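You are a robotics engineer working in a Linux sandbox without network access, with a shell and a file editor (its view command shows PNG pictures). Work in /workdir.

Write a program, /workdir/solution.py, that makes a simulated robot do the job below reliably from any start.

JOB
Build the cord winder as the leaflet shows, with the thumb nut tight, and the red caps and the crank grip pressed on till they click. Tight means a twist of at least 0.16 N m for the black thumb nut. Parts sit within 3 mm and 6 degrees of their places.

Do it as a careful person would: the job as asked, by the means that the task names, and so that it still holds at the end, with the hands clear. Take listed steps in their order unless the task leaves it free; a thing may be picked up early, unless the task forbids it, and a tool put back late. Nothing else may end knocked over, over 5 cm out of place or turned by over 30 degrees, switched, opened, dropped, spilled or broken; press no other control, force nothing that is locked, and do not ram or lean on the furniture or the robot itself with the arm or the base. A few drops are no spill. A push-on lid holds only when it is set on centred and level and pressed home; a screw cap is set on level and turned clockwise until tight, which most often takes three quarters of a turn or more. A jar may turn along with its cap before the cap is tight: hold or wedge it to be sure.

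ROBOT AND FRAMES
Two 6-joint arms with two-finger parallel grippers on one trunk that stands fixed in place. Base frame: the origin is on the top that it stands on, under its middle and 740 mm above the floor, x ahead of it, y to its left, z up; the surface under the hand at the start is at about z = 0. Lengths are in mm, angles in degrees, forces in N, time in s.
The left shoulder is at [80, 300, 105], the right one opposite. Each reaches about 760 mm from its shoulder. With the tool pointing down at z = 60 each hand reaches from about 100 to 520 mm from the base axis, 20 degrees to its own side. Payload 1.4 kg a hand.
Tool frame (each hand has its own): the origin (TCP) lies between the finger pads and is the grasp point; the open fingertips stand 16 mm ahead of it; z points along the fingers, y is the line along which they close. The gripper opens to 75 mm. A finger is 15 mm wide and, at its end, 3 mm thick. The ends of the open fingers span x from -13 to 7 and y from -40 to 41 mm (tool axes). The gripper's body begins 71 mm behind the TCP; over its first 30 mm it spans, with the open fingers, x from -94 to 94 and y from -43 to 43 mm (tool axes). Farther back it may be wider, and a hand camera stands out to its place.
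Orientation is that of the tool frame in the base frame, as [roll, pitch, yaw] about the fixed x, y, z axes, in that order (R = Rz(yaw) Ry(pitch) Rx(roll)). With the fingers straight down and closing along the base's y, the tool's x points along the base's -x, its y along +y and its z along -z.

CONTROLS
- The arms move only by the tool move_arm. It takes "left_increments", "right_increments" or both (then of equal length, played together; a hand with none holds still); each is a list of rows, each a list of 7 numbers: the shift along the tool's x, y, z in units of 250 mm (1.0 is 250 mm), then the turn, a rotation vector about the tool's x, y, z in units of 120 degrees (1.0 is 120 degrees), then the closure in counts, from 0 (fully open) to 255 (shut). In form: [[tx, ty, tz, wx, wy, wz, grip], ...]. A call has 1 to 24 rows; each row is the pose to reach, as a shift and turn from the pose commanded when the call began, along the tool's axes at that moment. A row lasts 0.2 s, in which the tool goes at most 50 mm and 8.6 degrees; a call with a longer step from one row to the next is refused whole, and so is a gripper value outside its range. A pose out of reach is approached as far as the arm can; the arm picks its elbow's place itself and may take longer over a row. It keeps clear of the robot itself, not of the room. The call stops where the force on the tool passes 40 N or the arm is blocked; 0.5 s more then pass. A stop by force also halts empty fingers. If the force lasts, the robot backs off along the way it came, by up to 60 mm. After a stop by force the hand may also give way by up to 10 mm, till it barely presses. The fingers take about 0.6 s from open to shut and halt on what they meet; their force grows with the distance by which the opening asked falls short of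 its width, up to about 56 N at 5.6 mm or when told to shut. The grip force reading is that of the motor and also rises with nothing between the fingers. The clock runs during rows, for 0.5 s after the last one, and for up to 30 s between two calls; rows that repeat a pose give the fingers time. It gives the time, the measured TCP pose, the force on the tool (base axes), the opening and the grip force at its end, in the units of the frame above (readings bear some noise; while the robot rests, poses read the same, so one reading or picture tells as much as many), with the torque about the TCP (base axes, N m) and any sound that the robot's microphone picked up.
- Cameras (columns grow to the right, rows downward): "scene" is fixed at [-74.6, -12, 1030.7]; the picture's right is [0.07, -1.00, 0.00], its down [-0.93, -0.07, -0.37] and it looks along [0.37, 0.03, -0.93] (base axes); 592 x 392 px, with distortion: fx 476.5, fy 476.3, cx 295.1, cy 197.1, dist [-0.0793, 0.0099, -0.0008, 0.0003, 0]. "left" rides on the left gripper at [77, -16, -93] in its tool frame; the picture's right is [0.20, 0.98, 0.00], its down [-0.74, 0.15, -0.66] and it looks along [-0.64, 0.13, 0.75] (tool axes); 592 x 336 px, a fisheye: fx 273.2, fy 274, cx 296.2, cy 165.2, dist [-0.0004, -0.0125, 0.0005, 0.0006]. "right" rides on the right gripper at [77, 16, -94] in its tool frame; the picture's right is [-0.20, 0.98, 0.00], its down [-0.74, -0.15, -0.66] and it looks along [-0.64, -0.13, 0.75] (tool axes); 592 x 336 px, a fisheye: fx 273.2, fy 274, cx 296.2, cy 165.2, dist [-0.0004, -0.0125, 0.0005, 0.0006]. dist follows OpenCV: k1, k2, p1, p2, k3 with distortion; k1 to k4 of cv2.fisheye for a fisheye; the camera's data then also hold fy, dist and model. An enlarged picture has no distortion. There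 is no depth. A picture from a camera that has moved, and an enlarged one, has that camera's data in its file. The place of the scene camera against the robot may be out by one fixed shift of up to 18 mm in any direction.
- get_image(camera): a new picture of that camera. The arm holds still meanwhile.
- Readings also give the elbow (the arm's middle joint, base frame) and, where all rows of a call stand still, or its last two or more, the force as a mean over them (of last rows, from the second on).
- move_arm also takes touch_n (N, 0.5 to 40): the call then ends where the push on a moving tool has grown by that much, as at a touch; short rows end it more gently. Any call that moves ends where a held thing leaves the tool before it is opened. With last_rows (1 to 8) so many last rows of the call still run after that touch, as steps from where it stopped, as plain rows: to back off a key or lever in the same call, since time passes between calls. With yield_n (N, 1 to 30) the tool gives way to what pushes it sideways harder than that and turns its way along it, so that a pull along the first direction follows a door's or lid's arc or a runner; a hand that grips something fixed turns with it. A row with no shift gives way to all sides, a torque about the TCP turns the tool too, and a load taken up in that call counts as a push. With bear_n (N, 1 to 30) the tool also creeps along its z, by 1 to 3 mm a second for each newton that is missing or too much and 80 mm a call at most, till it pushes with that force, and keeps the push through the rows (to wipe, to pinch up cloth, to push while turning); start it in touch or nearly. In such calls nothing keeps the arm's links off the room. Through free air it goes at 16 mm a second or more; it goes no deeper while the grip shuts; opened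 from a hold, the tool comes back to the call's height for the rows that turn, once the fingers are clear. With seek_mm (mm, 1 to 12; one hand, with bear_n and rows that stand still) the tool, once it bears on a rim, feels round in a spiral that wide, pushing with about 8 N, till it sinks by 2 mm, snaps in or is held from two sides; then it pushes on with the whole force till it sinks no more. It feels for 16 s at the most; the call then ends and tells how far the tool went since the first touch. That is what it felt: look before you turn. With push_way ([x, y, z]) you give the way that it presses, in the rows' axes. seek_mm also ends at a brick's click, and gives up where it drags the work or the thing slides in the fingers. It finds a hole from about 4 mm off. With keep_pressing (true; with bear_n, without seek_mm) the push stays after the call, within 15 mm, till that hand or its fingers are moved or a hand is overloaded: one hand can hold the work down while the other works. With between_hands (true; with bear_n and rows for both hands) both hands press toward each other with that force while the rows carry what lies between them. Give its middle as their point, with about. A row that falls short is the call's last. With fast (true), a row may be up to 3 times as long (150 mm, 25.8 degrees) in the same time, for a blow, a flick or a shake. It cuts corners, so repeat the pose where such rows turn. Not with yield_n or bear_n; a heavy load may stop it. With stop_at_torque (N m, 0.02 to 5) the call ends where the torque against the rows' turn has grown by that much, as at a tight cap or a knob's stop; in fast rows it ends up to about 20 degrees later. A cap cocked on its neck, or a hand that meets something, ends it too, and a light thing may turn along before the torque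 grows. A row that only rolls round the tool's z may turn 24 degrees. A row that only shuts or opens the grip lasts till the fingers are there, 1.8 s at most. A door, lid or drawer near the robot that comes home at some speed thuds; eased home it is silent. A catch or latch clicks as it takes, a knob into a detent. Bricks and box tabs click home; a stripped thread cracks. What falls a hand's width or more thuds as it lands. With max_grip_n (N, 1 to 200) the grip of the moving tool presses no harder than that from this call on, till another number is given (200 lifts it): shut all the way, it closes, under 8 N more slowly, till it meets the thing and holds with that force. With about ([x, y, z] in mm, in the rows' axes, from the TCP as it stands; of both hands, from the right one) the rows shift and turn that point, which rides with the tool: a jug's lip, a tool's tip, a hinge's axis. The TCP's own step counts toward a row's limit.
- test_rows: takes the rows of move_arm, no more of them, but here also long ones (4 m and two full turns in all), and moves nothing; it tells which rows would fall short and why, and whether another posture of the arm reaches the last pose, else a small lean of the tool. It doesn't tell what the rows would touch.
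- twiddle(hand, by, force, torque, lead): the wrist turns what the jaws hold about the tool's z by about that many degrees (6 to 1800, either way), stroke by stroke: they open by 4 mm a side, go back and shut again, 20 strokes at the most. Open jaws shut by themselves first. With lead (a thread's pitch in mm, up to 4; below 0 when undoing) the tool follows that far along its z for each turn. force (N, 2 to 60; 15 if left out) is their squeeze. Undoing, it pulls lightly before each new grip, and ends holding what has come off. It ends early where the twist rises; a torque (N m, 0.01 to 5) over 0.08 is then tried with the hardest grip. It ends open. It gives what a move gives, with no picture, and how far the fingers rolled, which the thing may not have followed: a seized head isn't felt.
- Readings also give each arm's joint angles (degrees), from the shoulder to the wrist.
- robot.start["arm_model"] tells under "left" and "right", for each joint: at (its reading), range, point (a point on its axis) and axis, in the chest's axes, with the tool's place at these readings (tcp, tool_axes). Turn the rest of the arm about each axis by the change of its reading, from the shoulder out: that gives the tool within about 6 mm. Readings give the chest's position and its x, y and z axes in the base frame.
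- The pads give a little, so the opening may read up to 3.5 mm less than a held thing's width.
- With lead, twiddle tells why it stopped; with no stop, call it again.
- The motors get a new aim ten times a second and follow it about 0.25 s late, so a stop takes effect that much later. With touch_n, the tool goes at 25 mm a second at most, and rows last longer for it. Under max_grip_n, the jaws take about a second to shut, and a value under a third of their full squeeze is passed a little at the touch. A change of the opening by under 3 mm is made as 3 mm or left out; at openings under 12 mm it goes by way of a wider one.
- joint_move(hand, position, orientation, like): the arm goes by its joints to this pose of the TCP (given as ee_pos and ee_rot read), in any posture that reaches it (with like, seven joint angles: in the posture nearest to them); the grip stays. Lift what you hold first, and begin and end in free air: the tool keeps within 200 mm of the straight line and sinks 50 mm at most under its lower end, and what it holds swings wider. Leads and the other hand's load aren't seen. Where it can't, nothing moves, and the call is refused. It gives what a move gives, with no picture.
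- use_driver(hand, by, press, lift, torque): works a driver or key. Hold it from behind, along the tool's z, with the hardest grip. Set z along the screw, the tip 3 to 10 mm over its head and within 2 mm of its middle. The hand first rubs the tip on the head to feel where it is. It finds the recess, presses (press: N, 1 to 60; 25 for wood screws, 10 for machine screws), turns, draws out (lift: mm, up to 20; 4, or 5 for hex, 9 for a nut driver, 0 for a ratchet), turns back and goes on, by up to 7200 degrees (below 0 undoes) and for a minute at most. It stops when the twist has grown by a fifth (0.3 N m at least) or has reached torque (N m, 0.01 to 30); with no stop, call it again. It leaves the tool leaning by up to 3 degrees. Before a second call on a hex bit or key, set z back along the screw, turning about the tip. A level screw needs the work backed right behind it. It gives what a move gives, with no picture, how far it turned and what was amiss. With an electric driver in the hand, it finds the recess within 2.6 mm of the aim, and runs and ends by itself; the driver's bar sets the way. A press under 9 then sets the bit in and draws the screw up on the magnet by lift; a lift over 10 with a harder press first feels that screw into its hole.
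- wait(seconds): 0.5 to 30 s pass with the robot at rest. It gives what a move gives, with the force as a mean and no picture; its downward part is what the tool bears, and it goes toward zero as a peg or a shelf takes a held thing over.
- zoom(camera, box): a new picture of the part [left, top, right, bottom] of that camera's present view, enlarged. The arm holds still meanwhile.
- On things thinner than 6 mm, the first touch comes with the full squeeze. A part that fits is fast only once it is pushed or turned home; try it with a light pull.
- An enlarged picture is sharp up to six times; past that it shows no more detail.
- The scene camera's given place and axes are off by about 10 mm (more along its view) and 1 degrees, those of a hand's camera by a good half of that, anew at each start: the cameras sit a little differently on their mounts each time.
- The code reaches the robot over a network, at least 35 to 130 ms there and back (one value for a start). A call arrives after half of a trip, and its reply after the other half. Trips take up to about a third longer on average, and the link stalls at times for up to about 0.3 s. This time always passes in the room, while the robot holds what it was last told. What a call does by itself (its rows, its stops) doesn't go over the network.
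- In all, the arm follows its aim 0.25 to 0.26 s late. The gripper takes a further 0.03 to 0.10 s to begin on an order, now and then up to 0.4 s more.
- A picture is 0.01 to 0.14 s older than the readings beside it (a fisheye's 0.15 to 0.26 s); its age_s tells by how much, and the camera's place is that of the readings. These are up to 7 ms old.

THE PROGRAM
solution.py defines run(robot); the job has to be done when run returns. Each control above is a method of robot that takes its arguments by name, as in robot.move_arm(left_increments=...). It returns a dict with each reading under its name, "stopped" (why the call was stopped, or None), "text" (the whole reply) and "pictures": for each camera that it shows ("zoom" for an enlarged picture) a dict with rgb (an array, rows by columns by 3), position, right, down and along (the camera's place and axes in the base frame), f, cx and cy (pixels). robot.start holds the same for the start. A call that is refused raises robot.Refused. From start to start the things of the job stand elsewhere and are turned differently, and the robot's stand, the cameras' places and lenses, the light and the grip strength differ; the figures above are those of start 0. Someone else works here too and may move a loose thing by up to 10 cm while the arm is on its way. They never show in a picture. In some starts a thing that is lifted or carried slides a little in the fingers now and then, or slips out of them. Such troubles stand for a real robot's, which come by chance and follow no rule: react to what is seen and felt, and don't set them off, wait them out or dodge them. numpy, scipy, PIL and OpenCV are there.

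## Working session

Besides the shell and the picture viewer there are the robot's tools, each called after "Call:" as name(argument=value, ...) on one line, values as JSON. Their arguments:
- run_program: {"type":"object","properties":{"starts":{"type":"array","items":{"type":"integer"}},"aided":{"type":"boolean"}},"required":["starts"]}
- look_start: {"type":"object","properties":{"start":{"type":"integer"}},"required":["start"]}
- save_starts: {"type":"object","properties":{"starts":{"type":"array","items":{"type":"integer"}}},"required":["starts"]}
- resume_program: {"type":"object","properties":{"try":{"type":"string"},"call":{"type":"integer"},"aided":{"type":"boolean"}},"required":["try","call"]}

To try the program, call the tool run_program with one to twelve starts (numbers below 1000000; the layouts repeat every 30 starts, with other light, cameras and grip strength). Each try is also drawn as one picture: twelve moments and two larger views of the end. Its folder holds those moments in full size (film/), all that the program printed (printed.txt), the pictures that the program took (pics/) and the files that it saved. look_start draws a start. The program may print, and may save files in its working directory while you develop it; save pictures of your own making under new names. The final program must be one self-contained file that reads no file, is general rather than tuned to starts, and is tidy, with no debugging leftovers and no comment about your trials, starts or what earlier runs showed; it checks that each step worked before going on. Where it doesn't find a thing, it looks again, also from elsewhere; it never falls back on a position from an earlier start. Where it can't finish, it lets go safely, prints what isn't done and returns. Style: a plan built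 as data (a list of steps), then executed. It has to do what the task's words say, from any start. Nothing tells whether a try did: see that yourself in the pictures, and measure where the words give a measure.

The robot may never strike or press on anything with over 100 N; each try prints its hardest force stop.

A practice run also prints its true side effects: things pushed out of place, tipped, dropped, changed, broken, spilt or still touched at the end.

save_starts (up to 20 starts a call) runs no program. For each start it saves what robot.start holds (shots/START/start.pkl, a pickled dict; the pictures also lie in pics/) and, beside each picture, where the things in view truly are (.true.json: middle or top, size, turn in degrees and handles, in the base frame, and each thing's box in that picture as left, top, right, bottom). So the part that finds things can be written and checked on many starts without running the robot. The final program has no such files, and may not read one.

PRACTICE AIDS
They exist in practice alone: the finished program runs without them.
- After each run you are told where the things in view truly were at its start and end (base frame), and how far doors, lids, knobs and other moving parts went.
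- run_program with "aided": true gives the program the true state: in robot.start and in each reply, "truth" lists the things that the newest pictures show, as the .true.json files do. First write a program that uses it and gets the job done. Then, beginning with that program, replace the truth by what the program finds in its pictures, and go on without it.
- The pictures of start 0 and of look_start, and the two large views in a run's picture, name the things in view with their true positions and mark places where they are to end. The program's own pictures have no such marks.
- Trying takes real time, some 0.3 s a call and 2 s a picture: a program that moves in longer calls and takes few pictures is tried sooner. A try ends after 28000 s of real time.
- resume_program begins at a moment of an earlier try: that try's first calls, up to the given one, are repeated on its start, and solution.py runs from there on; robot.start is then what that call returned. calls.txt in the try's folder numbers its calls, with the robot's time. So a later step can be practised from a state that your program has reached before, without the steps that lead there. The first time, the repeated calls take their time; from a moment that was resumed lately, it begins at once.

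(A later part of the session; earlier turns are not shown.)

Call:
run_program(starts=[0,1,2,3])

```text
start 0: the program ran to its end; ended at 188 s after 165 calls; force stops 0; side effects: none; picture: runs/023_start0/film.png
truly, at the start (base frame, mm): orange disc middle [220.0, 218.0, 16.0], turned -95.0 degrees; yellow disc middle [274.0, -310.0, 14.0], turned -92.0 degrees; white ring middle [504.0, 40.0, 5.0], turned -77.0 degrees; white ring middle [461.0, -28.0, 5.0], turned -55.0 degrees; blue peg middle [336.0, 276.0, 31.0], turned -78.0 degrees; blue peg middle [398.0, 213.0, 31.0], turned -121.0 degrees; blue peg middle [463.0, 133.0, 31.0], turned -80.0 degrees; blue peg middle [529.0, 298.0, 31.0], turned -121.0 degrees; blue peg middle [468.0, 241.0, 31.0], turned -53.0 degrees; blue peg middle [410.0, 148.0, 31.0], turned -58.0 degrees; grey roller middle [446.0, -265.0, 15.0], turned -83.0 degrees; grey roller middle [469.0, -324.0, 15.0], turned -93.0 degrees; black thumb nut middle [450.0, -116.0, 9.0], turned -111.0 degrees; green crank grip middle [506.0, -93.0, 20.0], turned -108.0 degrees; red cap middle [415.0, -338.0, 8.0], turned -60.0 degrees; red cap middle [530.0, -189.0, 8.0], turned -108.0 degrees
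truly, at the end (base frame, mm): orange disc middle [220.0, 218.0, 16.0], turned -95.0 degrees; yellow disc middle [274.0, -310.0, 14.0], turned -92.0 degrees; white ring middle [504.0, 40.0, 5.0], turned -77.0 degrees; white ring middle [461.0, -28.0, 5.0], turned -55.0 degrees; blue peg middle [336.0, 276.0, 31.0], turned -78.0 degrees; blue peg middle [398.0, 213.0, 31.0], turned -121.0 degrees; blue peg middle [463.0, 133.0, 31.0], turned -80.0 degrees; blue peg middle [529.0, 298.0, 31.0], turned -121.0 degrees; blue peg middle [468.0, 241.0, 31.0], turned -53.0 degrees; blue peg middle [410.0, 148.0, 31.0], turned -58.0 degrees; grey roller middle [354.0, -145.0, 61.0], turned -59.0 degrees; grey roller middle [312.0, -145.0, 61.0], turned -78.0 degrees; black thumb nut middle [450.0, -116.0, 9.0], turned -111.0 degrees; green crank grip middle [506.0, -93.0, 20.0], turned -108.0 degrees; red cap middle [354.0, -145.0, 85.0], turned -26.0 degrees; red cap middle [312.0, -145.0, 85.0], turned -89.0 degrees
part
    pick(grasp, table)
    ~~~~^^^^^^^^^^^^^^
  File "solution.py", line 1364, in pick
    foot = sight_loose(arm, table, part, 5)
  File "solution.py", line 1316, in sight_loose
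    raise Trouble(f"the {part.kind.name} isn't where it was")
<run_path>.Trouble: the white ring isn't where it was

start 1: the program ran to its end; ended at 198 s after 169 calls; force stops 0; side effects: none; picture: runs/023_start1/film.png
truly, at the start (base frame, mm): orange disc middle [265.0, 194.0, 16.0], turned -121.0 degrees; yellow disc middle [295.0, -356.0, 14.0], turned -118.0 degrees; white ring middle [453.0, 38.0, 5.0], turned -93.0 degrees; white ring middle [487.0, -32.0, 5.0], turned -94.0 degrees; blue peg middle [434.0, 299.0, 31.0], turned -120.0 degrees; blue peg middle [445.0, 181.0, 31.0], turned -87.0 degrees; blue peg middle [451.0, 97.0, 31.0], turned -126.0 degrees; blue peg middle [408.0, 223.0, 31.0], turned -111.0 degrees; blue peg middle [402.0, 137.0, 31.0], turned -61.0 degrees; blue peg middle [498.0, 124.0, 31.0], turned -111.0 degrees; grey roller middle [466.0, -229.0, 15.0], turned -112.0 degrees; grey roller middle [466.0, -291.0, 15.0], turned -100.0 degrees; black thumb nut middle [452.0, -87.0, 9.0], turned -75.0 degrees; green crank grip middle [426.0, -172.0, 20.0], turned -86.0 degrees; red cap middle [466.0, -176.0, 8.0], turned -117.0 degrees; red cap middle [525.0, -324.0, 8.0], turned -124.0 degrees
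truly, at the end (base frame, mm): orange disc middle [265.0, 194.0, 16.0], turned -121.0 degrees; yellow disc middle [295.0, -356.0, 14.0], turned -118.0 degrees; white ring middle [453.0, 38.0, 5.0], turned -93.0 degrees; white ring middle [487.0, -32.0, 5.0], turned -94.0 degrees; blue peg middle [434.0, 299.0, 31.0], turned -120.0 degrees; blue peg middle [445.0, 181.0, 31.0], turned -87.0 degrees; blue peg middle [451.0, 97.0, 31.0], turned -126.0 degrees; blue peg middle [408.0, 223.0, 31.0], turned -111.0 degrees; blue peg middle [402.0, 137.0, 31.0], turned -61.0 degrees; blue peg middle [498.0, 124.0, 31.0], turned -111.0 degrees; grey roller middle [312.0, -145.0, 61.0], turned -110.0 degrees; grey roller middle [354.0, -145.0, 61.0], turned -75.0 degrees; black thumb nut middle [452.0, -87.0, 9.0], turned -75.0 degrees; green crank grip middle [426.0, -172.0, 20.0], turned -86.0 degrees; red cap middle [354.0, -145.0, 85.0], turned -107.0 degrees; red cap middle [312.0, -145.0, 85.0], turned -90.0 degrees
part
    pick(grasp, table)
    ~~~~^^^^^^^^^^^^^^
  File "solution.py", line 1364, in pick
    foot = sight_loose(arm, table, part, 5)
  File "solution.py", line 1316, in sight_loose
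    raise Trouble(f"the {part.kind.name} isn't where it was")
<run_path>.Trouble: the white ring isn't where it was

start 2: the program ran to its end; ended at 162 s after 142 calls; force stops 0; side effects: none; picture: runs/023_start2/film.png
truly, at the start (base frame, mm): orange disc middle [251.0, 225.0, 16.0], turned -124.0 degrees; yellow disc middle [229.0, -284.0, 14.0], turned -117.0 degrees; white ring middle [498.0, 31.0, 5.0], turned -93.0 degrees; white ring middle [443.0, 12.0, 5.0], turned -56.0 degrees; blue peg middle [388.0, 246.0, 31.0], turned -112.0 degrees; blue peg middle [402.0, 109.0, 31.0], turned -86.0 degrees; blue peg middle [518.0, 84.0, 31.0], turned -78.0 degrees; blue peg middle [455.0, 307.0, 31.0], turned -102.0 degrees; blue peg middle [466.0, 238.0, 31.0], turned -52.0 degrees; blue peg middle [404.0, 160.0, 31.0], turned -93.0 degrees; grey roller middle [382.0, -270.0, 15.0], turned -54.0 degrees; grey roller middle [400.0, -378.0, 15.0], turned -78.0 degrees; black thumb nut middle [438.0, -112.0, 9.0], turned -90.0 degrees; green crank grip middle [522.0, -39.0, 20.0], turned -66.0 degrees; red cap middle [579.0, -236.0, 8.0], turned -103.0 degrees; red cap middle [457.0, -293.0, 8.0], turned -78.0 degrees
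truly, at the end (base frame, mm): orange disc middle [251.0, 225.0, 16.0], turned -124.0 degrees; yellow disc middle [229.0, -284.0, 14.0], turned -117.0 degrees; white ring middle [498.0, 31.0, 5.0], turned -93.0 degrees; white ring middle [443.0, 12.0, 5.0], turned -56.0 degrees; blue peg middle [388.0, 246.0, 31.0], turned -112.0 degrees; blue peg middle [402.0, 109.0, 31.0], turned -86.0 degrees; blue peg middle [518.0, 84.0, 31.0], turned -78.0 degrees; blue peg middle [455.0, 307.0, 31.0], turned -102.0 degrees; blue peg middle [466.0, 238.0, 31.0], turned -52.0 degrees; blue peg middle [404.0, 160.0, 31.0], turned -93.0 degrees; grey roller middle [354.0, -145.0, 61.0], turned -31.0 degrees; grey roller middle [312.0, -145.0, 61.0], turned -53.0 degrees; black thumb nut middle [438.0, -112.0, 9.0], turned -90.0 degrees; green crank grip middle [522.0, -39.0, 20.0], turned -66.0 degrees; red cap middle [529.0, -250.0, 8.0], turned -103.0 degrees; red cap middle [354.0, -145.0, 85.0], turned -50.0 degrees
py", line 1653, in fit_part
    return _fit_part(arms, table, step)
  File "solution.py", line 1573, in fit_part
    pick(grasp, table)
    ~~~~^^^^^^^^^^^^^^
  File "solution.py", line 1362, in pick
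    raise Trouble(f"the {kind.name} has been moved")
<run_path>.Trouble: the red cap has been moved

start 3: the program ran to its end; ended at 496 s after 386 calls; force stops 0; side effects: none; picture: runs/023_start3/film.png
truly, at the start (base frame, mm): orange disc middle [305.0, 232.0, 16.0], turned -71.0 degrees; yellow disc middle [264.0, -313.0, 14.0], turned -104.0 degrees; white ring middle [505.0, 41.0, 5.0], turned -77.0 degrees; white ring middle [459.0, -36.0, 5.0], turned -69.0 degrees; blue peg middle [445.0, 257.0, 31.0], turned -69.0 degrees; blue peg middle [464.0, 182.0, 31.0], turned -79.0 degrees; blue peg middle [353.0, 108.0, 31.0], turned -89.0 degrees; blue peg middle [435.0, 315.0, 31.0], turned -118.0 degrees; blue peg middle [449.0, 140.0, 31.0], turned -120.0 degrees; blue peg middle [490.0, 143.0, 31.0], turned -79.0 degrees; grey roller middle [404.0, -234.0, 15.0], turned -107.0 degrees; grey roller middle [574.0, -259.0, 15.0], turned -58.0 degrees; black thumb nut middle [489.0, -100.0, 9.0], turned -56.0 degrees; green crank grip middle [506.0, -31.0, 20.0], turned -94.0 degrees; red cap middle [451.0, -171.0, 8.0], turned -114.0 degrees; red cap middle [519.0, -336.0, 8.0], turned -86.0 degrees
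truly, at the end (base frame, mm): orange disc middle [333.0, -5.0, 46.0], turned -89.0 degrees; yellow disc middle [333.0, -5.0, 102.0], turned -89.0 degrees; white ring middle [505.0, 41.0, 5.0], turned -77.0 degrees; white ring middle [333.0, -5.0, 25.0], turned -50.0 degrees; blue peg middle [287.0, 20.0, 69.0], turned -115.0 degrees; blue peg middle [334.0, -57.0, 69.0], turned -125.0 degrees; blue peg middle [377.0, 22.0, 69.0], turned -128.0 degrees; blue peg middle [331.0, 47.0, 69.0], turned -164.0 degrees; blue peg middle [288.0, -32.0, 69.0], turned -153.0 degrees; blue peg middle [378.0, -30.0, 69.0], turned -105.0 degrees; grey roller middle [354.0, -145.0, 61.0], turned -89.0 degrees; grey roller middle [312.0, -145.0, 61.0], turned -51.0 degrees; black thumb nut middle [489.0, -100.0, 9.0], turned -56.0 degrees; green crank grip middle [506.0, -31.0, 20.0], turned -94.0 degrees; red cap middle [354.0, -145.0, 85.0], turned -106.0 degrees; red cap middle [312.0, -145.0, 85.0], turned -49.0 degrees
art
    pick(grasp, table)
    ~~~~^^^^^^^^^^^^^^
  File "solution.py", line 1360, in pick
    foot = sight_loose(arm, table, part, 20)
  File "solution.py", line 1316, in sight_loose
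    raise Trouble(f"the {part.kind.name} isn't where it was")
<run_path>.Trouble: the white ring isn't where it was
```

```bash
cd /workdir && ls && wc -l src/*.py && cat build.sh lg.sh && cat harness.py
```

```text
__pycache__
ba.py
build.sh
dev.py
dims.py
exp_run.py
explib.py
fing1.py
fingdef.py
harness.py
jl.py
kin.py
lg.sh
mont.py
old
pics
plot.py
runs
shots
show.py
solution.py
src
start0
t1.py
t10.py
t2.py
t3.py
t4.py
t5.py
t6.py
t7.py
t8.py
t9.py
tmp
vis0.py
x1.py
x2.py
x3.py
x4.py
x5.py
  231 src/a_geom.py
   82 src/b_shapes.py
  287 src/c_vision.py
  216 src/d_arm.py
  235 src/e_table.py
  133 src/f_survey.py
  105 src/g_grasp.py
  313 src/h_work.py
 1602 total
#!/bin/bash
# [STOP=n] [FROM=runs/x/state_NN.pkl] build.sh [extra files...]: library + extras + harness
cd /workdir && cat src/*.py "$@" harness.py > solution.py
echo "_STOP = ${STOP:-99}" >> solution.py
if [ -n "$FROM" ]; then echo "_STATE = '$(base64 -w0 $FROM)'" >> solution.py; python3 -c "import pickle;print('resume at call',pickle.load(open('$FROM','rb'))['n'])"; else echo "_STATE = None" >> solution.py; fi
python3 -m py_compile solution.py
#!/bin/bash
# lg.sh run [from call] [to call]
awk -v a=${2:-0} -v b=${3:-99999} '{n=substr($1,2)+0; if (substr($1,1,1)!="[") {if (ok && $0 !~ /^(right_|left_|chest|right j|left j)/) print; next} ok=(n>=a && n<=b); if (ok) print}' /workdir/runs/$1*/out.txt | grep -v '^\[[0-9 ]*\] [a-z ]* 0\.[0-9]* \[' | cut -c1-${W:-200}

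# ---- dev harness
import pickle as _pk, time as _tm, traceback as _tb, sys as _sys, os as _os, base64 as _b64
np.set_printoptions(precision=2, suppress=True, linewidth=200)
class _Rec:
    def __init__(s, robot):
        s._r = robot; s.start = robot.start; s.Refused = robot.Refused; s.calls = []; s.truth = None; s.t = 0
        s.f = open('rec.pkl', 'wb'); _pk.dump(('start', {}, robot.start), s.f); s.n = 0; s.k = 0
    def __getattr__(s, name):
        def call(**kw):
            r = getattr(s._r, name)(**kw); s.n += 1; s.k = 0; s.t = r.get('t', s.t)
            q = dict(r)
            if q.get('pictures'):
                q['pictures'] = {k: {**p, 'rgb': cv2.imencode('.jpg', p['rgb'], [cv2.IMWRITE_JPEG_QUALITY, 97, cv2.IMWRITE_JPEG_SAMPLING_FACTOR, 0x111111])[1].tobytes()} for k, p in q['pictures'].items()}
            _pk.dump((name, kw, q), s.f); s.f.flush()
            if r.get('truth'): s.truth = r['truth']
            return r
        return call
_out = open('out.txt', 'w'); REC = None; _fits = open('fits.pkl', 'wb')
def dbg(*a):
    print('[%d %.0f]' % (REC.n, REC.t) if REC else '', *a, file=_out, flush=True)
_fit = Fit.__init__
def _fit2(self, shots, *a, **k):
    _fit(self, shots, *a, **k)
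    v = shots[0][0]
    _pk.dump((getattr(v, 'n', -1), self.outlines[0].pixels.astype(np.float32), self.matched[:len(self.outlines[0].pixels)]), _fits); _fits.flush()
Fit.__init__ = _fit2
_view = View.__init__
def _view2(self, *a, **k):
    _view(self, *a, **k); self.n = REC.n
View.__init__ = _view2
def _save(arms, table, index):
    A = [{k: v for k, v in a.__dict__.items() if k in ('aim', 'bias', 'grip', 'mount', 'grey', 'calibration', 'reply')} for a in arms]
    for d, a in zip(A, arms):
        d['lens'] = {**a.lens, 'rgb': a.lens['rgb'].shape}; d['reply'] = {k: v for k, v in a.reply.items() if k not in ('pictures', 'truth', 'arm_model')}
    S = dict(n=REC.n, index=index, arms=A, leaflet=table.leaflet.pose if table.leaflet else None, parts=[(KINDS.index(p.kind), p.pose, p.fitted) for p in table.parts])
    _pk.dump(S, open('state_%02d.pkl' % index, 'wb')); dbg('state', index, 'saved at call', REC.n)
def _load(robot, S):
    arms = []; table = Table()
    for name, d in zip(SIDES, S['arms']):
        robot.start = {**d['reply'], 'pictures': {name: {**d['lens'], 'rgb': np.full(d['lens']['rgb'], 128, np.uint8)}}}
        a = Arm(robot, name); a.__dict__.update({k: v for k, v in d.items() if k != 'lens'}); a.set_mount(a.mount); a.set_calibration(a.calibration); arms.append(a)
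    table.plate = Body(PLATE, np.eye(4)); table.leaflet = Body(LEAFLET, S['leaflet']) if S['leaflet'] is not None else None
    for k, pose, fitted in S['parts']:
        p = Part(KINDS[k], pose); p.fitted = fitted; table.parts.append(p)
    return arms, table
_PLAN = list(PLAN); _fit_part = fit_part
def fit_part(arms, table, step):
    _save(arms, table, _PLAN.index(step)); _ST[:] = arms, table
    if _PLAN.index(step) >= _STOP: raise _Stop()
    return _fit_part(arms, table, step)
class _Stop(BaseException): pass
_run = run; _ST = []
def run(robot):
    global REC
    REC = _Rec(robot); t = _tm.time()
    try:
        if _STATE:
            S = _pk.loads(_b64.b64decode(_STATE)); REC.n = S['n']; arms, table = _load(REC, S)
            if 'experiment' in globals(): experiment(arms, table)
            elif 'build' in globals(): build(arms, table, _PLAN[S['index']:])
            else:
                for step in _PLAN[S['index']:]: fit_part(arms, table, step)
        else: _run(REC)
    except _Stop: pass
    except Exception:
        dbg(_tb.format_exc()); print(_tb.format_exc()[-300:])
    dbg('real time', _tm.time() - t)
```

```bash
cd /workdir && cat src/a_geom.py src/b_shapes.py
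```

```text
"""Builds the cord winder with both arms, guided by the hand cameras.

Each hand camera is first calibrated on its own fingers and each arm on the base plate, whose
middle is the origin of the working frame. Lengths are in mm; poses are 4 x 4 matrices.
"""
import math
from functools import cached_property

import cv2
import numpy as np
from scipy.optimize import least_squares
from scipy.spatial import ConvexHull
from scipy.spatial.transform import Rotation

UP = np.array([0.0, 0.0, 1.0])
FAR = 30.0


# ------------------------------------------------------------------ poses

def shift(x=0.0, y=0.0, z=0.0):
    pose = np.eye(4)
    pose[:3, 3] = x, y, z
    return pose


def spin(axis, degrees):
    """A turn about the x (0), y (1) or z (2) axis."""
    pose = np.eye(4)
    i, j = (axis + 1) % 3, (axis + 2) % 3
    pose[i, i] = pose[j, j] = math.cos(math.radians(degrees))
    pose[j, i] = math.sin(math.radians(degrees))
    pose[i, j] = -pose[j, i]
    return pose


def inverse(pose):
    result = np.eye(4)
    result[:3, :3] = pose[:3, :3].T
    result[:3, 3] = -pose[:3, 3] @ pose[:3, :3]
    return result


def carry(pose, points):
    return np.asarray(points, float) @ pose[:3, :3].T + pose[:3, 3]


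def motion(step, centre):
    """The move that turns by step[3:] (radians) about centre and shifts by step[:3]."""
    pose = np.eye(4)
    pose[:3, :3] = cv2.Rodrigues(np.array(step[3:], float))[0]
    pose[:3, 3] = centre + np.asarray(step[:3]) - pose[:3, :3] @ centre
    return pose


def step_of(pose, centre):
    """The inverse of motion()."""
    turn = Rotation.from_matrix(pose[:3, :3]).as_rotvec()
    return np.r_[carry(pose, centre) - centre, turn]


def unit(vectors):
    return vectors / (np.linalg.norm(vectors, axis=-1, keepdims=True) + 1e-12)


def heading(vector):
    return math.degrees(math.atan2(vector[1], vector[0]))


def wrap(degrees, period=360.0):
    return (degrees + period / 2) % period - period / 2


def lean(pose):
    """The angle between the pose's z axis and the vertical."""
    return math.degrees(math.acos(np.clip(pose[2, 2], -1, 1)))


def aligning(axis, target):
    """The shortest turn (a rotation vector) that takes one unit vector to another."""
    normal = np.cross(axis, target)
    return unit(normal) * math.atan2(np.linalg.norm(normal), axis @ target)


# ------------------------------------------------------------------ arm kinematics

SIDES = {"left": 1, "right": -1}
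FINGERS_DOWN = spin(1, 180)
WRIST_TO_TOOL = FINGERS_DOWN @ shift(44, 0, 166.25)
UPPER_ARM, FOREARM, FOREARM_RISE, WRIST_LINK = 264.0, 245.0, 60.0, 74.0
JOINT_LOW = np.array([-140, -80, 8, -85, 8, -113])
JOINT_HIGH = np.array([165, 110, 168, 85, 172, 113])


def links(side, q):
    """Poses of the shoulder, the elbow, the forearm's end, the wrist and the tool."""
    shoulder = shift(60, 300 * side, 105) @ spin(2, -side * q[0]) @ shift(20)
    elbow = shoulder @ spin(1, q[1]) @ shift(z=UPPER_ARM)
    forearm = elbow @ spin(1, q[2] - 90) @ shift(FOREARM, 0, FOREARM_RISE)
    wrist = forearm @ spin(1, q[3] - 90) @ shift(z=-WRIST_LINK)
    tool = wrist @ spin(0, side * (q[4] - 90)) @ spin(2, side * q[5]) @ WRIST_TO_TOOL
    return shoulder, elbow, forearm, wrist, tool


def solve_joints(side, tool):
    """Joint angles for a tool pose; not numbers where it is out of reach."""
    wrist = shift(-60, -300 * side, -105) @ tool @ inverse(WRIST_TO_TOOL)
    swing = heading(wrist[:2, 3])
    wrist = spin(2, -swing) @ wrist
    pitch = math.atan2(wrist[0, 2], wrist[2, 2])
    out = wrist[0, 3] + WRIST_LINK * math.sin(pitch) - 20
    up = wrist[2, 3] + WRIST_LINK * math.cos(pitch)
    span = math.hypot(out, up)
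    cosine = (UPPER_ARM ** 2 + span ** 2 - FOREARM ** 2 - FOREARM_RISE ** 2) / (2 * UPPER_ARM * span)
    if abs(cosine) > 1:
        return np.full(6, np.nan)
    upper = math.atan2(out, up) - math.acos(cosine)
    fore = math.atan2(out - UPPER_ARM * math.sin(upper), up - UPPER_ARM * math.cos(upper))
    fore += math.atan2(FOREARM_RISE, FOREARM)
    q = np.degrees([0, upper, fore - upper, pitch - fore, -side * math.asin(np.clip(wrist[1, 2], -1, 1)),
                    side * math.atan2(wrist[1, 0], wrist[1, 1])])
    return q + [-side * swing, 0, 0, 180, 90, 0]


def joint_room(q):
    """Degrees left to the nearest joint limit; negative where the pose is out of reach."""
    return -90.0 if np.isnan(q[0]) else float(np.minimum(q - JOINT_LOW, JOINT_HIGH - q).min())


def hand_pose(position, bearing, tilt):
    """The tool at position, its fingers leaning by tilt from straight down toward the bearing."""
    return shift(*position) @ spin(2, bearing) @ spin(1, -tilt) @ FINGERS_DOWN


# ------------------------------------------------------------------ solids

class Solid:
    """A convex piece of a thing.

    Its colour is None where it only hides what lies behind it; rim is the height of an edge that
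    shows even where it isn't on the outline.
    """

    def __init__(self, points, colour=None, rim=np.nan):
        self.points, self.colour = np.array(points, float), colour
        hull = ConvexHull(self.points)
        self.faces = hull.equations
        face = np.repeat(np.arange(len(self.faces)), 3)
        corner = np.tile([0, 1, 2], len(self.faces))
        other = hull.neighbors.ravel()
        flatness = np.sum(self.faces[face, :3] * self.faces[other, :3], axis=1)
        real = (face < other) & (flatness < 1 - 1e-9)
        ends = np.c_[hull.simplices[face, (corner + 1) % 3], hull.simplices[face, (corner + 2) % 3]]
        self.edges, self.edge_faces = ends[real], np.c_[face, other][real]
        self.creased = np.all(self.points[self.edges, 2] == rim, axis=1)
        self.planes = self.faces[np.unique(self.faces.round(5), axis=0, return_index=True)[1]]
        self.centre = (self.points.min(0) + self.points.max(0)) / 2
        self.radius = np.linalg.norm(self.points - self.centre, axis=1).max()

    @cached_property
    def cloud(self):
        """Points some 5 mm apart that stand for the solid where clearances are reckoned."""
        low, high = self.points.min(0), self.points.max(0)
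        axes = [np.linspace(a, b, int((b - a) / 5) + 2) for a, b in zip(low, high)]
        grid = np.stack(np.meshgrid(*axes), axis=-1).reshape(-1, 3)
        depth = grid @ self.planes[:, :3].T + self.planes[:, 3]
        onto = grid - self.planes[depth.argmax(1), :3] * depth.max(1)[:, None]
        points = np.vstack([self.points, onto[np.abs(depth.max(1)) < 3]])
        return points[np.unique(np.round(points / 4), axis=0, return_index=True)[1]]

    def distance(self, points):
        """At least how far the nearest of the points is; negative where one lies inside."""
        spans = np.linalg.norm(points - self.centre, axis=1) - self.radius
        near = points[spans < FAR]
        return min(FAR, (near @ self.planes[:, :3].T + self.planes[:, 3]).max(1).min()) if len(near) else FAR

    def entry(self, origin, rays):
        """How far each ray runs before it enters the solid."""
        result = np.full(len(rays), np.inf)
        offset = self.centre - origin
        near = np.flatnonzero(offset @ offset - (rays @ offset) ** 2 < self.radius ** 2)
        if len(near):
            slope = rays[near] @ self.planes[:, :3].T + 1e-12
            run = -(self.planes[:, :3] @ origin + self.planes[:, 3]) / slope
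            enter = np.where(slope < 0, run, -np.inf).max(1)
            leave = np.where(slope > 0, run, np.inf).min(1)
            result[near] = np.where((enter < leave) & (enter > 0), enter, np.inf)
        return result


def lathe(profile, at=(0.0, 0.0)):
    """Corners of a turned piece whose profile is a list of (radius, height)."""
    count = 16 + 4 * int(3 * math.sqrt(max(radius for radius, _ in profile)))
    angle = np.arange(count) * 2 * math.pi / count
    return np.vstack([np.c_[at[0] + radius * np.cos(angle), at[1] + radius * np.sin(angle),
                            np.full(count, height)] for radius, height in profile])


def block(low, high, rounding=0.0):
    """Corners of a box with rounded edges."""
    low, high = np.array(low, float), np.array(high, float)
    signs = np.array([(x, y, z) for x in (-1, 1) for y in (-1, 1) for z in (-1, 1)])
    fan = [np.roll(way, k) for way in ((1, 0, 0), (1, 1, 0), (1, 0.41, 0), (0.41, 1, 0), (1, 1, 1))
           for k in range(3)]
    corner = (high - low) / 2 - rounding + unit(np.array(fan)) * rounding
    return np.unique(((low + high) / 2 + signs[:, None] * corner).reshape(-1, 3), axis=0)


def hole(radius, height, at=(0.0, 0.0)):
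    """The mouth of a hole in a face that looks up, just under that face."""
    return Solid(lathe([(radius - 0.5, height - 0.02), (radius, height + 0.02)], at), "hole")


def around(radius, first=0.0):
    """Six places evenly spread on a circle."""
    return [(radius * math.cos(angle), radius * math.sin(angle))
            for angle in np.radians(first + 60 * np.arange(6))]


class Body:
    def __init__(self, solids, pose):
        self.solids, self.pose = solids, pose

    def moved(self, move):
        return Body(self.solids, move @ self.pose)

    def corners(self):
        return carry(self.pose, np.vstack([solid.points for solid in self.solids]))

    def cloud(self):
        return carry(self.pose, np.vstack([solid.cloud for solid in self.solids]))


# ------------------------------------------------------------------ the things of the job

SHAFT, SHAFT_TOP = (0.0, 55.0), 140.8
PINS, PIN_TOP = [(21.0, -85.0), (-21.0, -85.0)], 86.2
STUDS, STUD_TOP = around(52.0, 30), 23.5
CRANK, CRANK_TOP = (-60.6, 0.0), 26.5

PLATE = [
    Solid(block((-64.9, -130, -1.5), (64.9, 130, 15.1), 4.2), "plate"),
    Solid(block((-41.9, -105.2, 5), (41.9, -64.8, 46.4), 3.4), "plate"),
    Solid(lathe([(14.9, 8), (14.9, 20.4)], SHAFT), "plate"),
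    Solid(lathe([(6, 10), (6, 126), (5.3, 126.7)], SHAFT), "steel"),
    Solid(lathe([(3.9, 110), (3.9, SHAFT_TOP - 0.7), (3.2, SHAFT_TOP)], SHAFT), "steel"),
    *[Solid(lathe([(4, 35), (4, PIN_TOP - 0.7), (3.3, PIN_TOP)], at), "steel") for at in PINS],
    *[Solid(lathe([(4.8, 15), (4.3, 16.2), (2.2, 17.4)], (x, y)), "steel") for x in (-54, 54) for y in (-119, 119)],
]
LEAFLET_WIDTH, LEAFLET_LEAN = 424.0, shift(z=3) @ spin(1, 30)
LEAFLET = [Solid(carry(LEAFLET_LEAN, block((-2, -215, -3), (2, 215, 303))))]


def disc(colour, hub_top):
    return [Solid(lathe([(74.3, 0), (75, 0.7), (75, 7.3), (74.3, 8)]), colour),
            Solid(lathe([(15, 2), (15, hub_top - 0.7), (14.3, hub_top)]), colour), hole(6.4, hub_top)]


class Kind:
    """A kind of loose part. It stands on z = 0 and is gripped where it is width wide, with the
    fingertips at the height tips."""

    def __init__(self, name, count, width, tips, solids):
        self.name, self.count, self.width, self.tips, self.solids = name, count, width, tips, solids
        corners = np.vstack([solid.points for solid in solids])
        self.radius, self.height = np.hypot(*corners[:, :2].T).max(), corners[:, 2].max()
        self.colour = solids[0].colour
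        self.marks = np.array([solid.centre for solid in solids if np.hypot(*solid.centre[:2]) > 5])


ROLLER = Kind("grey roller", 2, 34, 10, [
    Solid(lathe([(16.8, 0), (17, 0.2), (17, 6.7), (15, 15.01)]), "grey"),
    Solid(lathe([(15, 14.99), (17, 23.3), (17, 29.8), (16.8, 30)]), "grey", rim=29.8), hole(4.7, 29.3)])
CAP = Kind("red cap", 2, 18, 3, [Solid(lathe([(8.7, 0), (9, 0.3), (9, 12.4), (6.8, 16)]), "red")])
RING = Kind("white ring", 2, 30, 1.5, [
    Solid(lathe([(14.3, 0), (15, 0.7), (15, 9.3), (14.8, 9.8), (14.3, 10)]), "white", rim=9.8), hole(7.6, 10)])
PEG = Kind("blue peg", 6, 20, 26, [
    Solid(lathe([(10, 0), (10, 50)]), "blue"), Solid(lathe([(5.1, 45), (5.1, 58.5), (3.05, 62)]), "blue")])
NUT = Kind("black thumb nut", 1, 35, 5, [
    Solid(lathe([(17, 6), (17, 16.5), (16.7, 18)]), "black", rim=18), Solid(lathe([(10, 0), (10, 7)]), "black"), hole(4.3, 18)])
GRIP = Kind("green crank grip", 1, 22, 12, [Solid(lathe([(10.8, 0), (11, 0.2), (11, 33), (8, 40)]), "green")])
ORANGE = Kind("orange disc", 1, 30, 12, disc("orange", 32) + [
    Solid(lathe([(5, 2), (5, STUD_TOP - 3.3), (3.4, STUD_TOP)], at), "steel") for at in STUDS])
YELLOW = Kind("yellow disc", 1, 30, 11, disc("yellow", 28) + [hole(5.7, 8, at) for at in STUDS] + [
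    Solid(lathe([(3.6, 2), (3.6, CRANK_TOP - 0.8), (3, CRANK_TOP)], CRANK), "steel")])
KINDS = [ORANGE, YELLOW, PEG, GRIP, CAP, NUT, ROLLER, RING]


# ------------------------------------------------------------------ the hands

# Cross-sections of the finger on the +y side, from its tip to its root.
FINGER_SECTIONS = np.array([
    [(5.97, 0, 16), (5.97, 3.01, 16), (-6.66, 0, 15.32), (-6.66, 2.6, 15.32)],
    [(6.25, 0.6, -10.65), (6.25, 7.39, -10.65), (-30.26, 1.12, -10.39), (-30.26, 5, -10.39)],
    [(6.66, 1.44, -47.82), (6.66, 22.47, -47.82), (-56.21, 2.48, -42.4), (-56.21, 8, -42.4)],
    [(6.01, 1.76, -61.94), (6.01, 24.4, -61.94), (-64.34, 3.28, -61.43), (-64.34, 20.4, -61.43)]])
FINGERS = {side: [Solid(FINGER_SECTIONS[k:k + 2].reshape(-1, 3) * [1, side, 1], "black" if k < 2 else None)
                  for k in range(3)] + [Solid(block((-94, side * 12 - 13, -80), (9, side * 12 + 13, -57)))]
           for side in (1, -1)}
PALM = [Solid(block((-95, -46, -97), (9, 46, -62))), Solid(block((-95, -30, -200), (-13, 30, -95), 12))]
WRIST_MOTOR = Solid(block((-45, -35, -33), (98, 35, 110), 15))
FULL_OPENING = 75.0


def fingers(tool, opening):
    return [Body(FINGERS[side], tool @ shift(y=side * opening / 2)) for side in (1, -1)]


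def camera_solids(mount):
    """The camera at its place on the hand, and the bar that holds it."""
    case = carry(mount, block((-16, -16, -34), (16, 16, 3)))
    bar = np.vstack([carry(mount, block((-9, -9, -34), (9, 9, -20))), block((-20, -10, -144), (-10, 10, -126))])
    return [Solid(case), Solid(bar)]
```

```bash
cd /workdir && cat src/c_vision.py
```

```text
# ------------------------------------------------------------------ pictures

def ramp(values, zero, one):
    return np.clip((values - zero) / (one - zero), 0, 1)


# How much a pixel looks like each colour, from the logarithms of its red and blue over its
# green and of its brightness, all against the grey of the table.
COLOURS = {
    "red": lambda r, b, v: ramp(r, 0.4, 0.9) * ramp(b, -0.6, -0.35),
    "orange": lambda r, b, v: ramp(r, 0.25, 0.4) * ramp(b, -0.4, -0.75),
    "yellow": lambda r, b, v: ramp(r, 0.42, 0.3) * ramp(r, -0.25, -0.1) * ramp(b, -0.45, -0.9),
    "blue": lambda r, b, v: ramp(b, 0.2, 0.45) * ramp(r, -0.1, -0.3),
    "green": lambda r, b, v: ramp(r, -0.45, -0.7) * ramp(b, -0.33, -0.5),
    "plate": lambda r, b, v: ramp(r, -0.1, -0.24) * ramp(b, 0.1, 0.0) * ramp(b, -0.65, -0.45),
    "white": lambda r, b, v: ramp(v, 0.04, 0.16) * ramp(np.hypot(r, b), 0.3, 0.2),
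    "grey": lambda r, b, v: ramp(v, -0.15, -0.35) * ramp(v, -1.7, -1.3) * ramp(np.hypot(r, b), 0.3, 0.18),
    "black": lambda r, b, v: ramp(v, -0.6, -1.0) * ramp(np.hypot(r, b), 0.4, 0.25),
}


def table_grey(rgb):
    """The logarithm of the table's colour in a picture that shows much of it."""
    logs = np.log(rgb[::4, ::4].reshape(-1, 3) + 4.0)
    plain = logs[(np.ptp(logs, axis=1) < 0.3) & (logs[:, 1] > math.log(70))]
    return np.median(plain, axis=0)


def sample(image, pixels):
    """The image at an array of (column, row) places."""
    flat = np.nan_to_num(pixels.reshape(-1, 2)).astype(np.float32)
    padded = np.resize(flat, (len(flat) // 512 + 1, 512, 2))
    values = cv2.remap(image, padded, None, cv2.INTER_LINEAR, borderMode=cv2.BORDER_REPLICATE)
    return values.reshape(-1, *image.shape[2:])[:len(flat)].reshape(pixels.shape[:-1] + image.shape[2:])


class View:
    """An enlarged picture, the pose of its camera and the bodies of the hand that carries it."""

    def __init__(self, picture, camera, hand, grey):
        self.image = cv2.GaussianBlur(picture["rgb"].astype(np.float32), (0, 0), 0.8)
        self.focal, self.middle = picture["f"], np.array([picture["cx"], picture["cy"]])
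        self.size = np.array(self.image.shape[1::-1])
        self.camera, self.hand, self.grey, self.maps = camera, hand, grey, {}

    def local(self, points):
        return (points - self.camera[:3, 3]) @ self.camera[:3, :3]

    def project(self, points):
        local = self.local(points)
        return self.focal * local[..., :2] / np.maximum(local[..., 2:], 1e-3) + self.middle

    def rays(self, pixels):
        flat = (np.atleast_2d(pixels) - self.middle) / self.focal
        return unit(np.c_[flat, np.ones(len(flat))] @ self.camera[:3, :3].T)

    def shows(self, pixels, border=0):
        return np.all((pixels > border) & (pixels < self.size - 1 - border), axis=-1)

    def scale(self, points):
        """Pixels to a millimetre at these points; none behind the camera."""
        depth = self.local(points)[..., 2]
        return self.focal / np.maximum(depth, 20) * (depth > 20)

    def near(self, body, others, reach=10.0):
        """Those of the others that may lie before or behind the body, or within reach of that."""
        def box(corners, margin):
            pixels = self.project(corners)
            return pixels.min(0) - margin, pixels.max(0) + margin

        low, high = box(body.corners(), reach * self.scale(body.pose[:3, 3]))
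        boxes = [box(other.corners(), 0) for other in others]
        return [other for other, (first, last) in zip(others, boxes) if np.all((first < high) & (last > low))]

    def clarity(self, body, others):
        """How well the view shows the body: its scale, lessened by what is hidden or out of the picture."""
        points = body.cloud()
        points = points[::len(points) // 60 + 1]
        pixels = self.project(points)
        if not self.shows(pixels).any():
            return 0.0
        reach = self.cast(self.near(body, others + self.hand), pixels)[0]
        seen = self.shows(pixels, 4) & (reach > np.linalg.norm(points - self.camera[:3, 3], axis=1) - 3)
        return self.scale(points).mean() * seen.mean() ** 4

    def colour(self, name):
        """For each pixel, how much it looks like the named colour (0 to 1)."""
        if name not in self.maps:
            logs = np.log(self.image + 4) - self.grey
            red, blue, value = logs[..., 0] - logs[..., 1], logs[..., 2] - logs[..., 1], logs[..., 1]
            if name in ("white", "grey"):
                value = value - self.shade(value, np.hypot(red, blue))
            self.maps[name] = COLOURS[name](red, blue, value).astype(np.float32)
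        return self.maps[name]

    def shade(self, value, tint):
        """The slowly changing brightness of the bare table."""
        bare = ((tint < 0.1) & (value > -0.45) & (value < 0.2))[::8, ::8].astype(np.float32)
        width = max(6.0, self.focal / 80)
        total = cv2.GaussianBlur(bare * value[::8, ::8].astype(np.float32), (0, 0), width)
        return cv2.resize(total / (cv2.GaussianBlur(bare, (0, 0), width) + 0.02), tuple(self.size))

    def cover(self, bodies, grow=0):
        """A mask of the pixels that the bodies take up."""
        mask = np.zeros(self.image.shape[:2], np.uint8)
        for body in bodies:
            for solid in body.solids:
                points = carry(body.pose, solid.points)
                points = points[self.local(points)[:, 2] > 5]
                if len(points) > 2:
                    corners = np.clip(self.project(points), -20000, 20000).round().astype(np.int32)
                    cv2.fillConvexPoly(mask, cv2.convexHull(corners), 1)
        return cv2.dilate(mask, np.ones((2 * grow + 1, 2 * grow + 1), np.uint8))

    def cast(self, bodies, pixels):
        """For each pixel, the distance to the first solid behind it and that solid's number."""
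        rays = self.rays(pixels)
        reach, owner, number = np.full(len(rays), np.inf), np.full(len(rays), -1), 0
        for body in bodies:
            origin, turned = carry(inverse(body.pose), self.camera[:3, 3]), rays @ body.pose[:3, :3]
            for solid in body.solids:
                run = solid.entry(origin, turned) - (2.5 if solid.colour == "hole" else 0)
                owner[run < reach] = number
                reach = np.minimum(reach, run)
                number += 1
        return reach, owner


class Outline:
    """Places on the edges of the targets that a view should show, with their outward normals."""

    def __init__(self, view, targets, others, gap=4.0):
        solids = [(body, solid) for body in targets + others for solid in body.solids]
        own = sum(len(body.solids) for body in targets)
        rows = np.vstack([np.empty((0, 8))] + [self.trace(view, body, solid, number, gap)
                                               for number, (body, solid) in enumerate(solids[:own])
                                               if solid.colour])
        rows = rows[view.shows(view.project(rows[:, :3]), 4) & (view.local(rows[:, :3])[:, 2] > 10)]
        pixels, normals = view.project(rows[:, :3]), rows[:, 3:5]
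        reach, owner = view.cast(targets + others, np.vstack([pixels - normals, pixels + 2 * normals]))
        colours = np.array([solid.colour or "" for _, solid in solids] + ["none"])
        inner, outer = colours[owner].reshape(2, -1)
        behind = reach[len(rows):] - np.linalg.norm(rows[:, :3] - view.camera[:3, 3], axis=1)
        crease = (rows[:, 6] > 0) & (owner[len(rows):] == rows[:, 5])
        border = (behind > 2) | ((inner != outer) & (behind > -3) & (owner[len(rows):] < own))
        keep = (owner[:len(rows)] == rows[:, 5]) & (crease | ((rows[:, 6] == 0) & border))
        self.points, self.normals, self.pixels = rows[keep, :3], normals[keep], pixels[keep]
        self.solid, self.edge = rows[keep, 5].astype(int), rows[keep, 7]
        self.inner, self.outer = inner[keep], outer[keep]

    @staticmethod
    def trace(view, body, solid, number, gap):
        eye = carry(inverse(body.pose), view.camera[:3, 3])
        facing = (solid.faces[:, :3] @ eye + solid.faces[:, 3] > 0)[solid.edge_faces]
        crease = facing.all(1)
        chosen = np.flatnonzero((facing[:, 0] != facing[:, 1]) | (crease & solid.creased))
        first, second = solid.points[solid.edges[chosen].T]
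        across = np.cross(unit(first - eye), unit(second - eye))
        lengths = view.focal * np.linalg.norm(across, axis=1)
        starts = np.r_[0, np.cumsum(lengths)]
        marks = np.arange(gap / 2, starts[-1], gap)
        edge = np.searchsorted(starts, marks) - 1
        along = (marks - starts[edge]) / lengths[edge]
        points = first[edge] + (second - first)[edge] * along[:, None]
        outward = across[edge] * np.sign(np.sum(across[edge] * (points - solid.centre), axis=1))[:, None]
        normals = unit((outward @ body.pose[:3, :3].T @ view.camera[:3, :3])[:, :2])
        return np.c_[carry(body.pose, points), normals, np.full(len(marks), number),
                     crease[chosen][edge], chosen[edge] + along]

    def profiles(self, image, steps):
        """The image along each normal, averaged a little along the edge."""
        lines = self.pixels[:, None] + self.normals[:, None] * steps[:, None]
        tangents = (self.normals[:, ::-1] * [-1, 1])[:, None]
        return sum(sample(image, lines + tangents * side) for side in (-1.5, 0, 1.5)) / 3

    def offsets(self, view, window, by_colour):
        """How far out the picture's edge lies at each place, and whether one was found there."""
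        pitch = max(0.5, window / 12)
        steps = np.arange(-round(window / pitch) - 2, round(window / pitch) + 3) * pitch
        if by_colour:
            strength = np.zeros((len(self.pixels), len(steps) - 4))
            for name in set(self.inner) & set(COLOURS):
                chosen = (self.inner == name) & (self.outer != name)
                level = self.profiles(view.colour(name), steps)[chosen]
                strength[chosen] = level[:, :-4] - level[:, 4:]
            least = 0.2
        else:
            level = self.profiles(view.image, steps)
            strength = np.linalg.norm(level[:, 4:] - level[:, :-4], axis=2)
            least = 3.0 + 0.02 * level.mean(axis=(1, 2))
        steps = steps[2:-2]
        before, at, after = strength[:, :-2], strength[:, 1:-1], strength[:, 2:]
        merit = np.where((at >= before) & (at > after), at * np.exp(-(steps[1:-1] / window) ** 2), 0)
        best = np.arange(len(merit)), merit.argmax(1)
        bend = np.minimum(before[best] - 2 * at[best] + after[best], -1e-6)
        fine = np.clip(0.5 * (before[best] - after[best]) / bend, -0.5, 0.5)
        return steps[1:-1][best[1]] + fine * pitch, (merit[best] > 0) & (at[best] > least)

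    def gradients(self, view):
        """Pixels along each normal for a millimetre's shift of its place."""
        local = view.local(self.points)
        away = -np.sum(self.normals * local[:, :2], axis=1) / local[:, 2]
        return (view.focal / local[:, 2:] * np.c_[self.normals, away]) @ view.camera[:3, :3].T


class Fit:
    """The rigid move that brings targets onto their edges in one or more views.

    shots: (view, targets, others) each; spread: how far the move about centre may go (mm for
    the shift, degrees for the turn); windows: pixels searched in each round, first by colour
    and then by contrast; axes: a pose along whose axes the spread is given.
    """

    def __init__(self, shots, centre, spread, colour_windows=(), windows=(5, 4, 3, 2.5, 2, 2), axes=np.eye(4)):
        self.centre, self.move = centre, np.eye(4)
        turned = np.kron(np.eye(2), axes[:3, :3])
        prior = turned @ np.diag(1 / np.r_[spread[:3], np.radians(spread[3:])] ** 2) @ turned.T
        rounds = [(window, True) for window in colour_windows] + [(window, False) for window in windows]
        for window, by_colour in rounds:
            slopes, offsets, found, noise = self.measure(shots, window, by_colour)
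            step, pull = np.zeros(6), prior @ step_of(self.move, centre)
            for limit in window * np.array([1.2, 0.9, 0.7]):
                misfit = offsets - slopes @ step
                weights = found * np.clip(1 - (misfit / limit) ** 2, 0, 1) ** 2 / noise ** 2
                self.information = slopes.T @ (slopes * weights[:, None])
                step = np.linalg.solve(self.information + prior, slopes.T @ (weights * offsets) - pull)
            self.move = motion(step, carry(self.move, centre)) @ self.move
        self.matched = found & (np.abs(offsets - slopes @ step) < 1.2 * noise)
        self.count = len(found)
        self.quality = self.matched.sum() / (self.count + 5.0)

    def measure(self, shots, window, by_colour):
        columns, self.outlines = [], []
        for view, targets, others in shots:
            outline = Outline(view, [body.moved(self.move) for body in targets], others)
            gradients = outline.gradients(view)
            slopes = np.c_[gradients, np.cross(outline.points - carry(self.move, self.centre), gradients)]
            noise = np.hypot(0.3 * window, 0.06 * np.linalg.norm(gradients, axis=1))
            columns.append((slopes, *outline.offsets(view, window, by_colour), noise))
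            self.outlines.append(outline)
        return [np.concatenate(column) for column in zip(*columns)]


def search(view, targets, others, centre, reach, level):
    """The shift, within reach, at which the targets best match the view in edges and colour.

    With level the shift is horizontal, else square to the line of sight.
    """
    outline = Outline(view, targets, others)
    if len(outline.pixels) < 12:
        return np.eye(4)
    scale = view.focal / view.local(centre)[2]
    coarse = max(1, round(np.ptp(outline.pixels, axis=0).max() / 60))
    half = int(reach * scale / coarse) + 1

    def shrunk(image):
        image = image[:view.size[1] // coarse * coarse, :view.size[0] // coarse * coarse]
        return cv2.resize(image, None, fx=1 / coarse, fy=1 / coarse, interpolation=cv2.INTER_AREA)

    hidden = shrunk(view.cover(view.hand, coarse).astype(np.float32)) > 0

    def total(image, pixels):
        image = cv2.copyMakeBorder(np.where(hidden, 0.3, image), *[half + 4] * 4, cv2.BORDER_CONSTANT, value=0.3)
        cells = np.round((pixels + 0.5) / coarse - 0.5).astype(int) + 4
        return sum(image[y:y + 2 * half + 1, x:x + 2 * half + 1] for x, y in cells)

    logs = shrunk(np.log(view.image + 12))
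    across, down = cv2.Sobel(logs, -1, 1, 0) / 8, cv2.Sobel(logs, -1, 0, 1) / 8
    slopes = [np.linalg.norm(math.cos(angle) * across + math.sin(angle) * down, axis=2)
              for angle in np.arange(6) * math.pi / 6]
    facing = np.round(np.arctan2(outline.normals[:, 1], outline.normals[:, 0]) * 6 / math.pi).astype(int) % 6
    score = np.zeros((2 * half + 1, 2 * half + 1))
    for k in range(6):
        edges = np.tanh(np.maximum(slopes[k] - 0.7 * slopes[k - 3], 0) / 0.06)
        score += total(edges + cv2.dilate(edges, np.ones((3, 3))), outline.pixels[facing == k])
    for name in set(outline.inner) & set(COLOURS):
        chosen = (outline.inner == name) & (outline.outer != name)
        colour, inward = shrunk(view.colour(name)), 2.5 * coarse * outline.normals[chosen]
        score += 1.5 * total(colour, outline.pixels[chosen] - inward)
        score += total(1 - colour, outline.pixels[chosen] + inward)
    row, column = np.unravel_index(score.argmax(), score.shape)
    ray = view.rays(view.project(centre) + coarse * np.array([column - half, row - half]))[0]
    offset = centre - view.camera[:3, 3]
    run = offset[2] / min(ray[2], -0.05) if level else np.linalg.norm(offset)
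    return shift(*(run * ray - offset))
```

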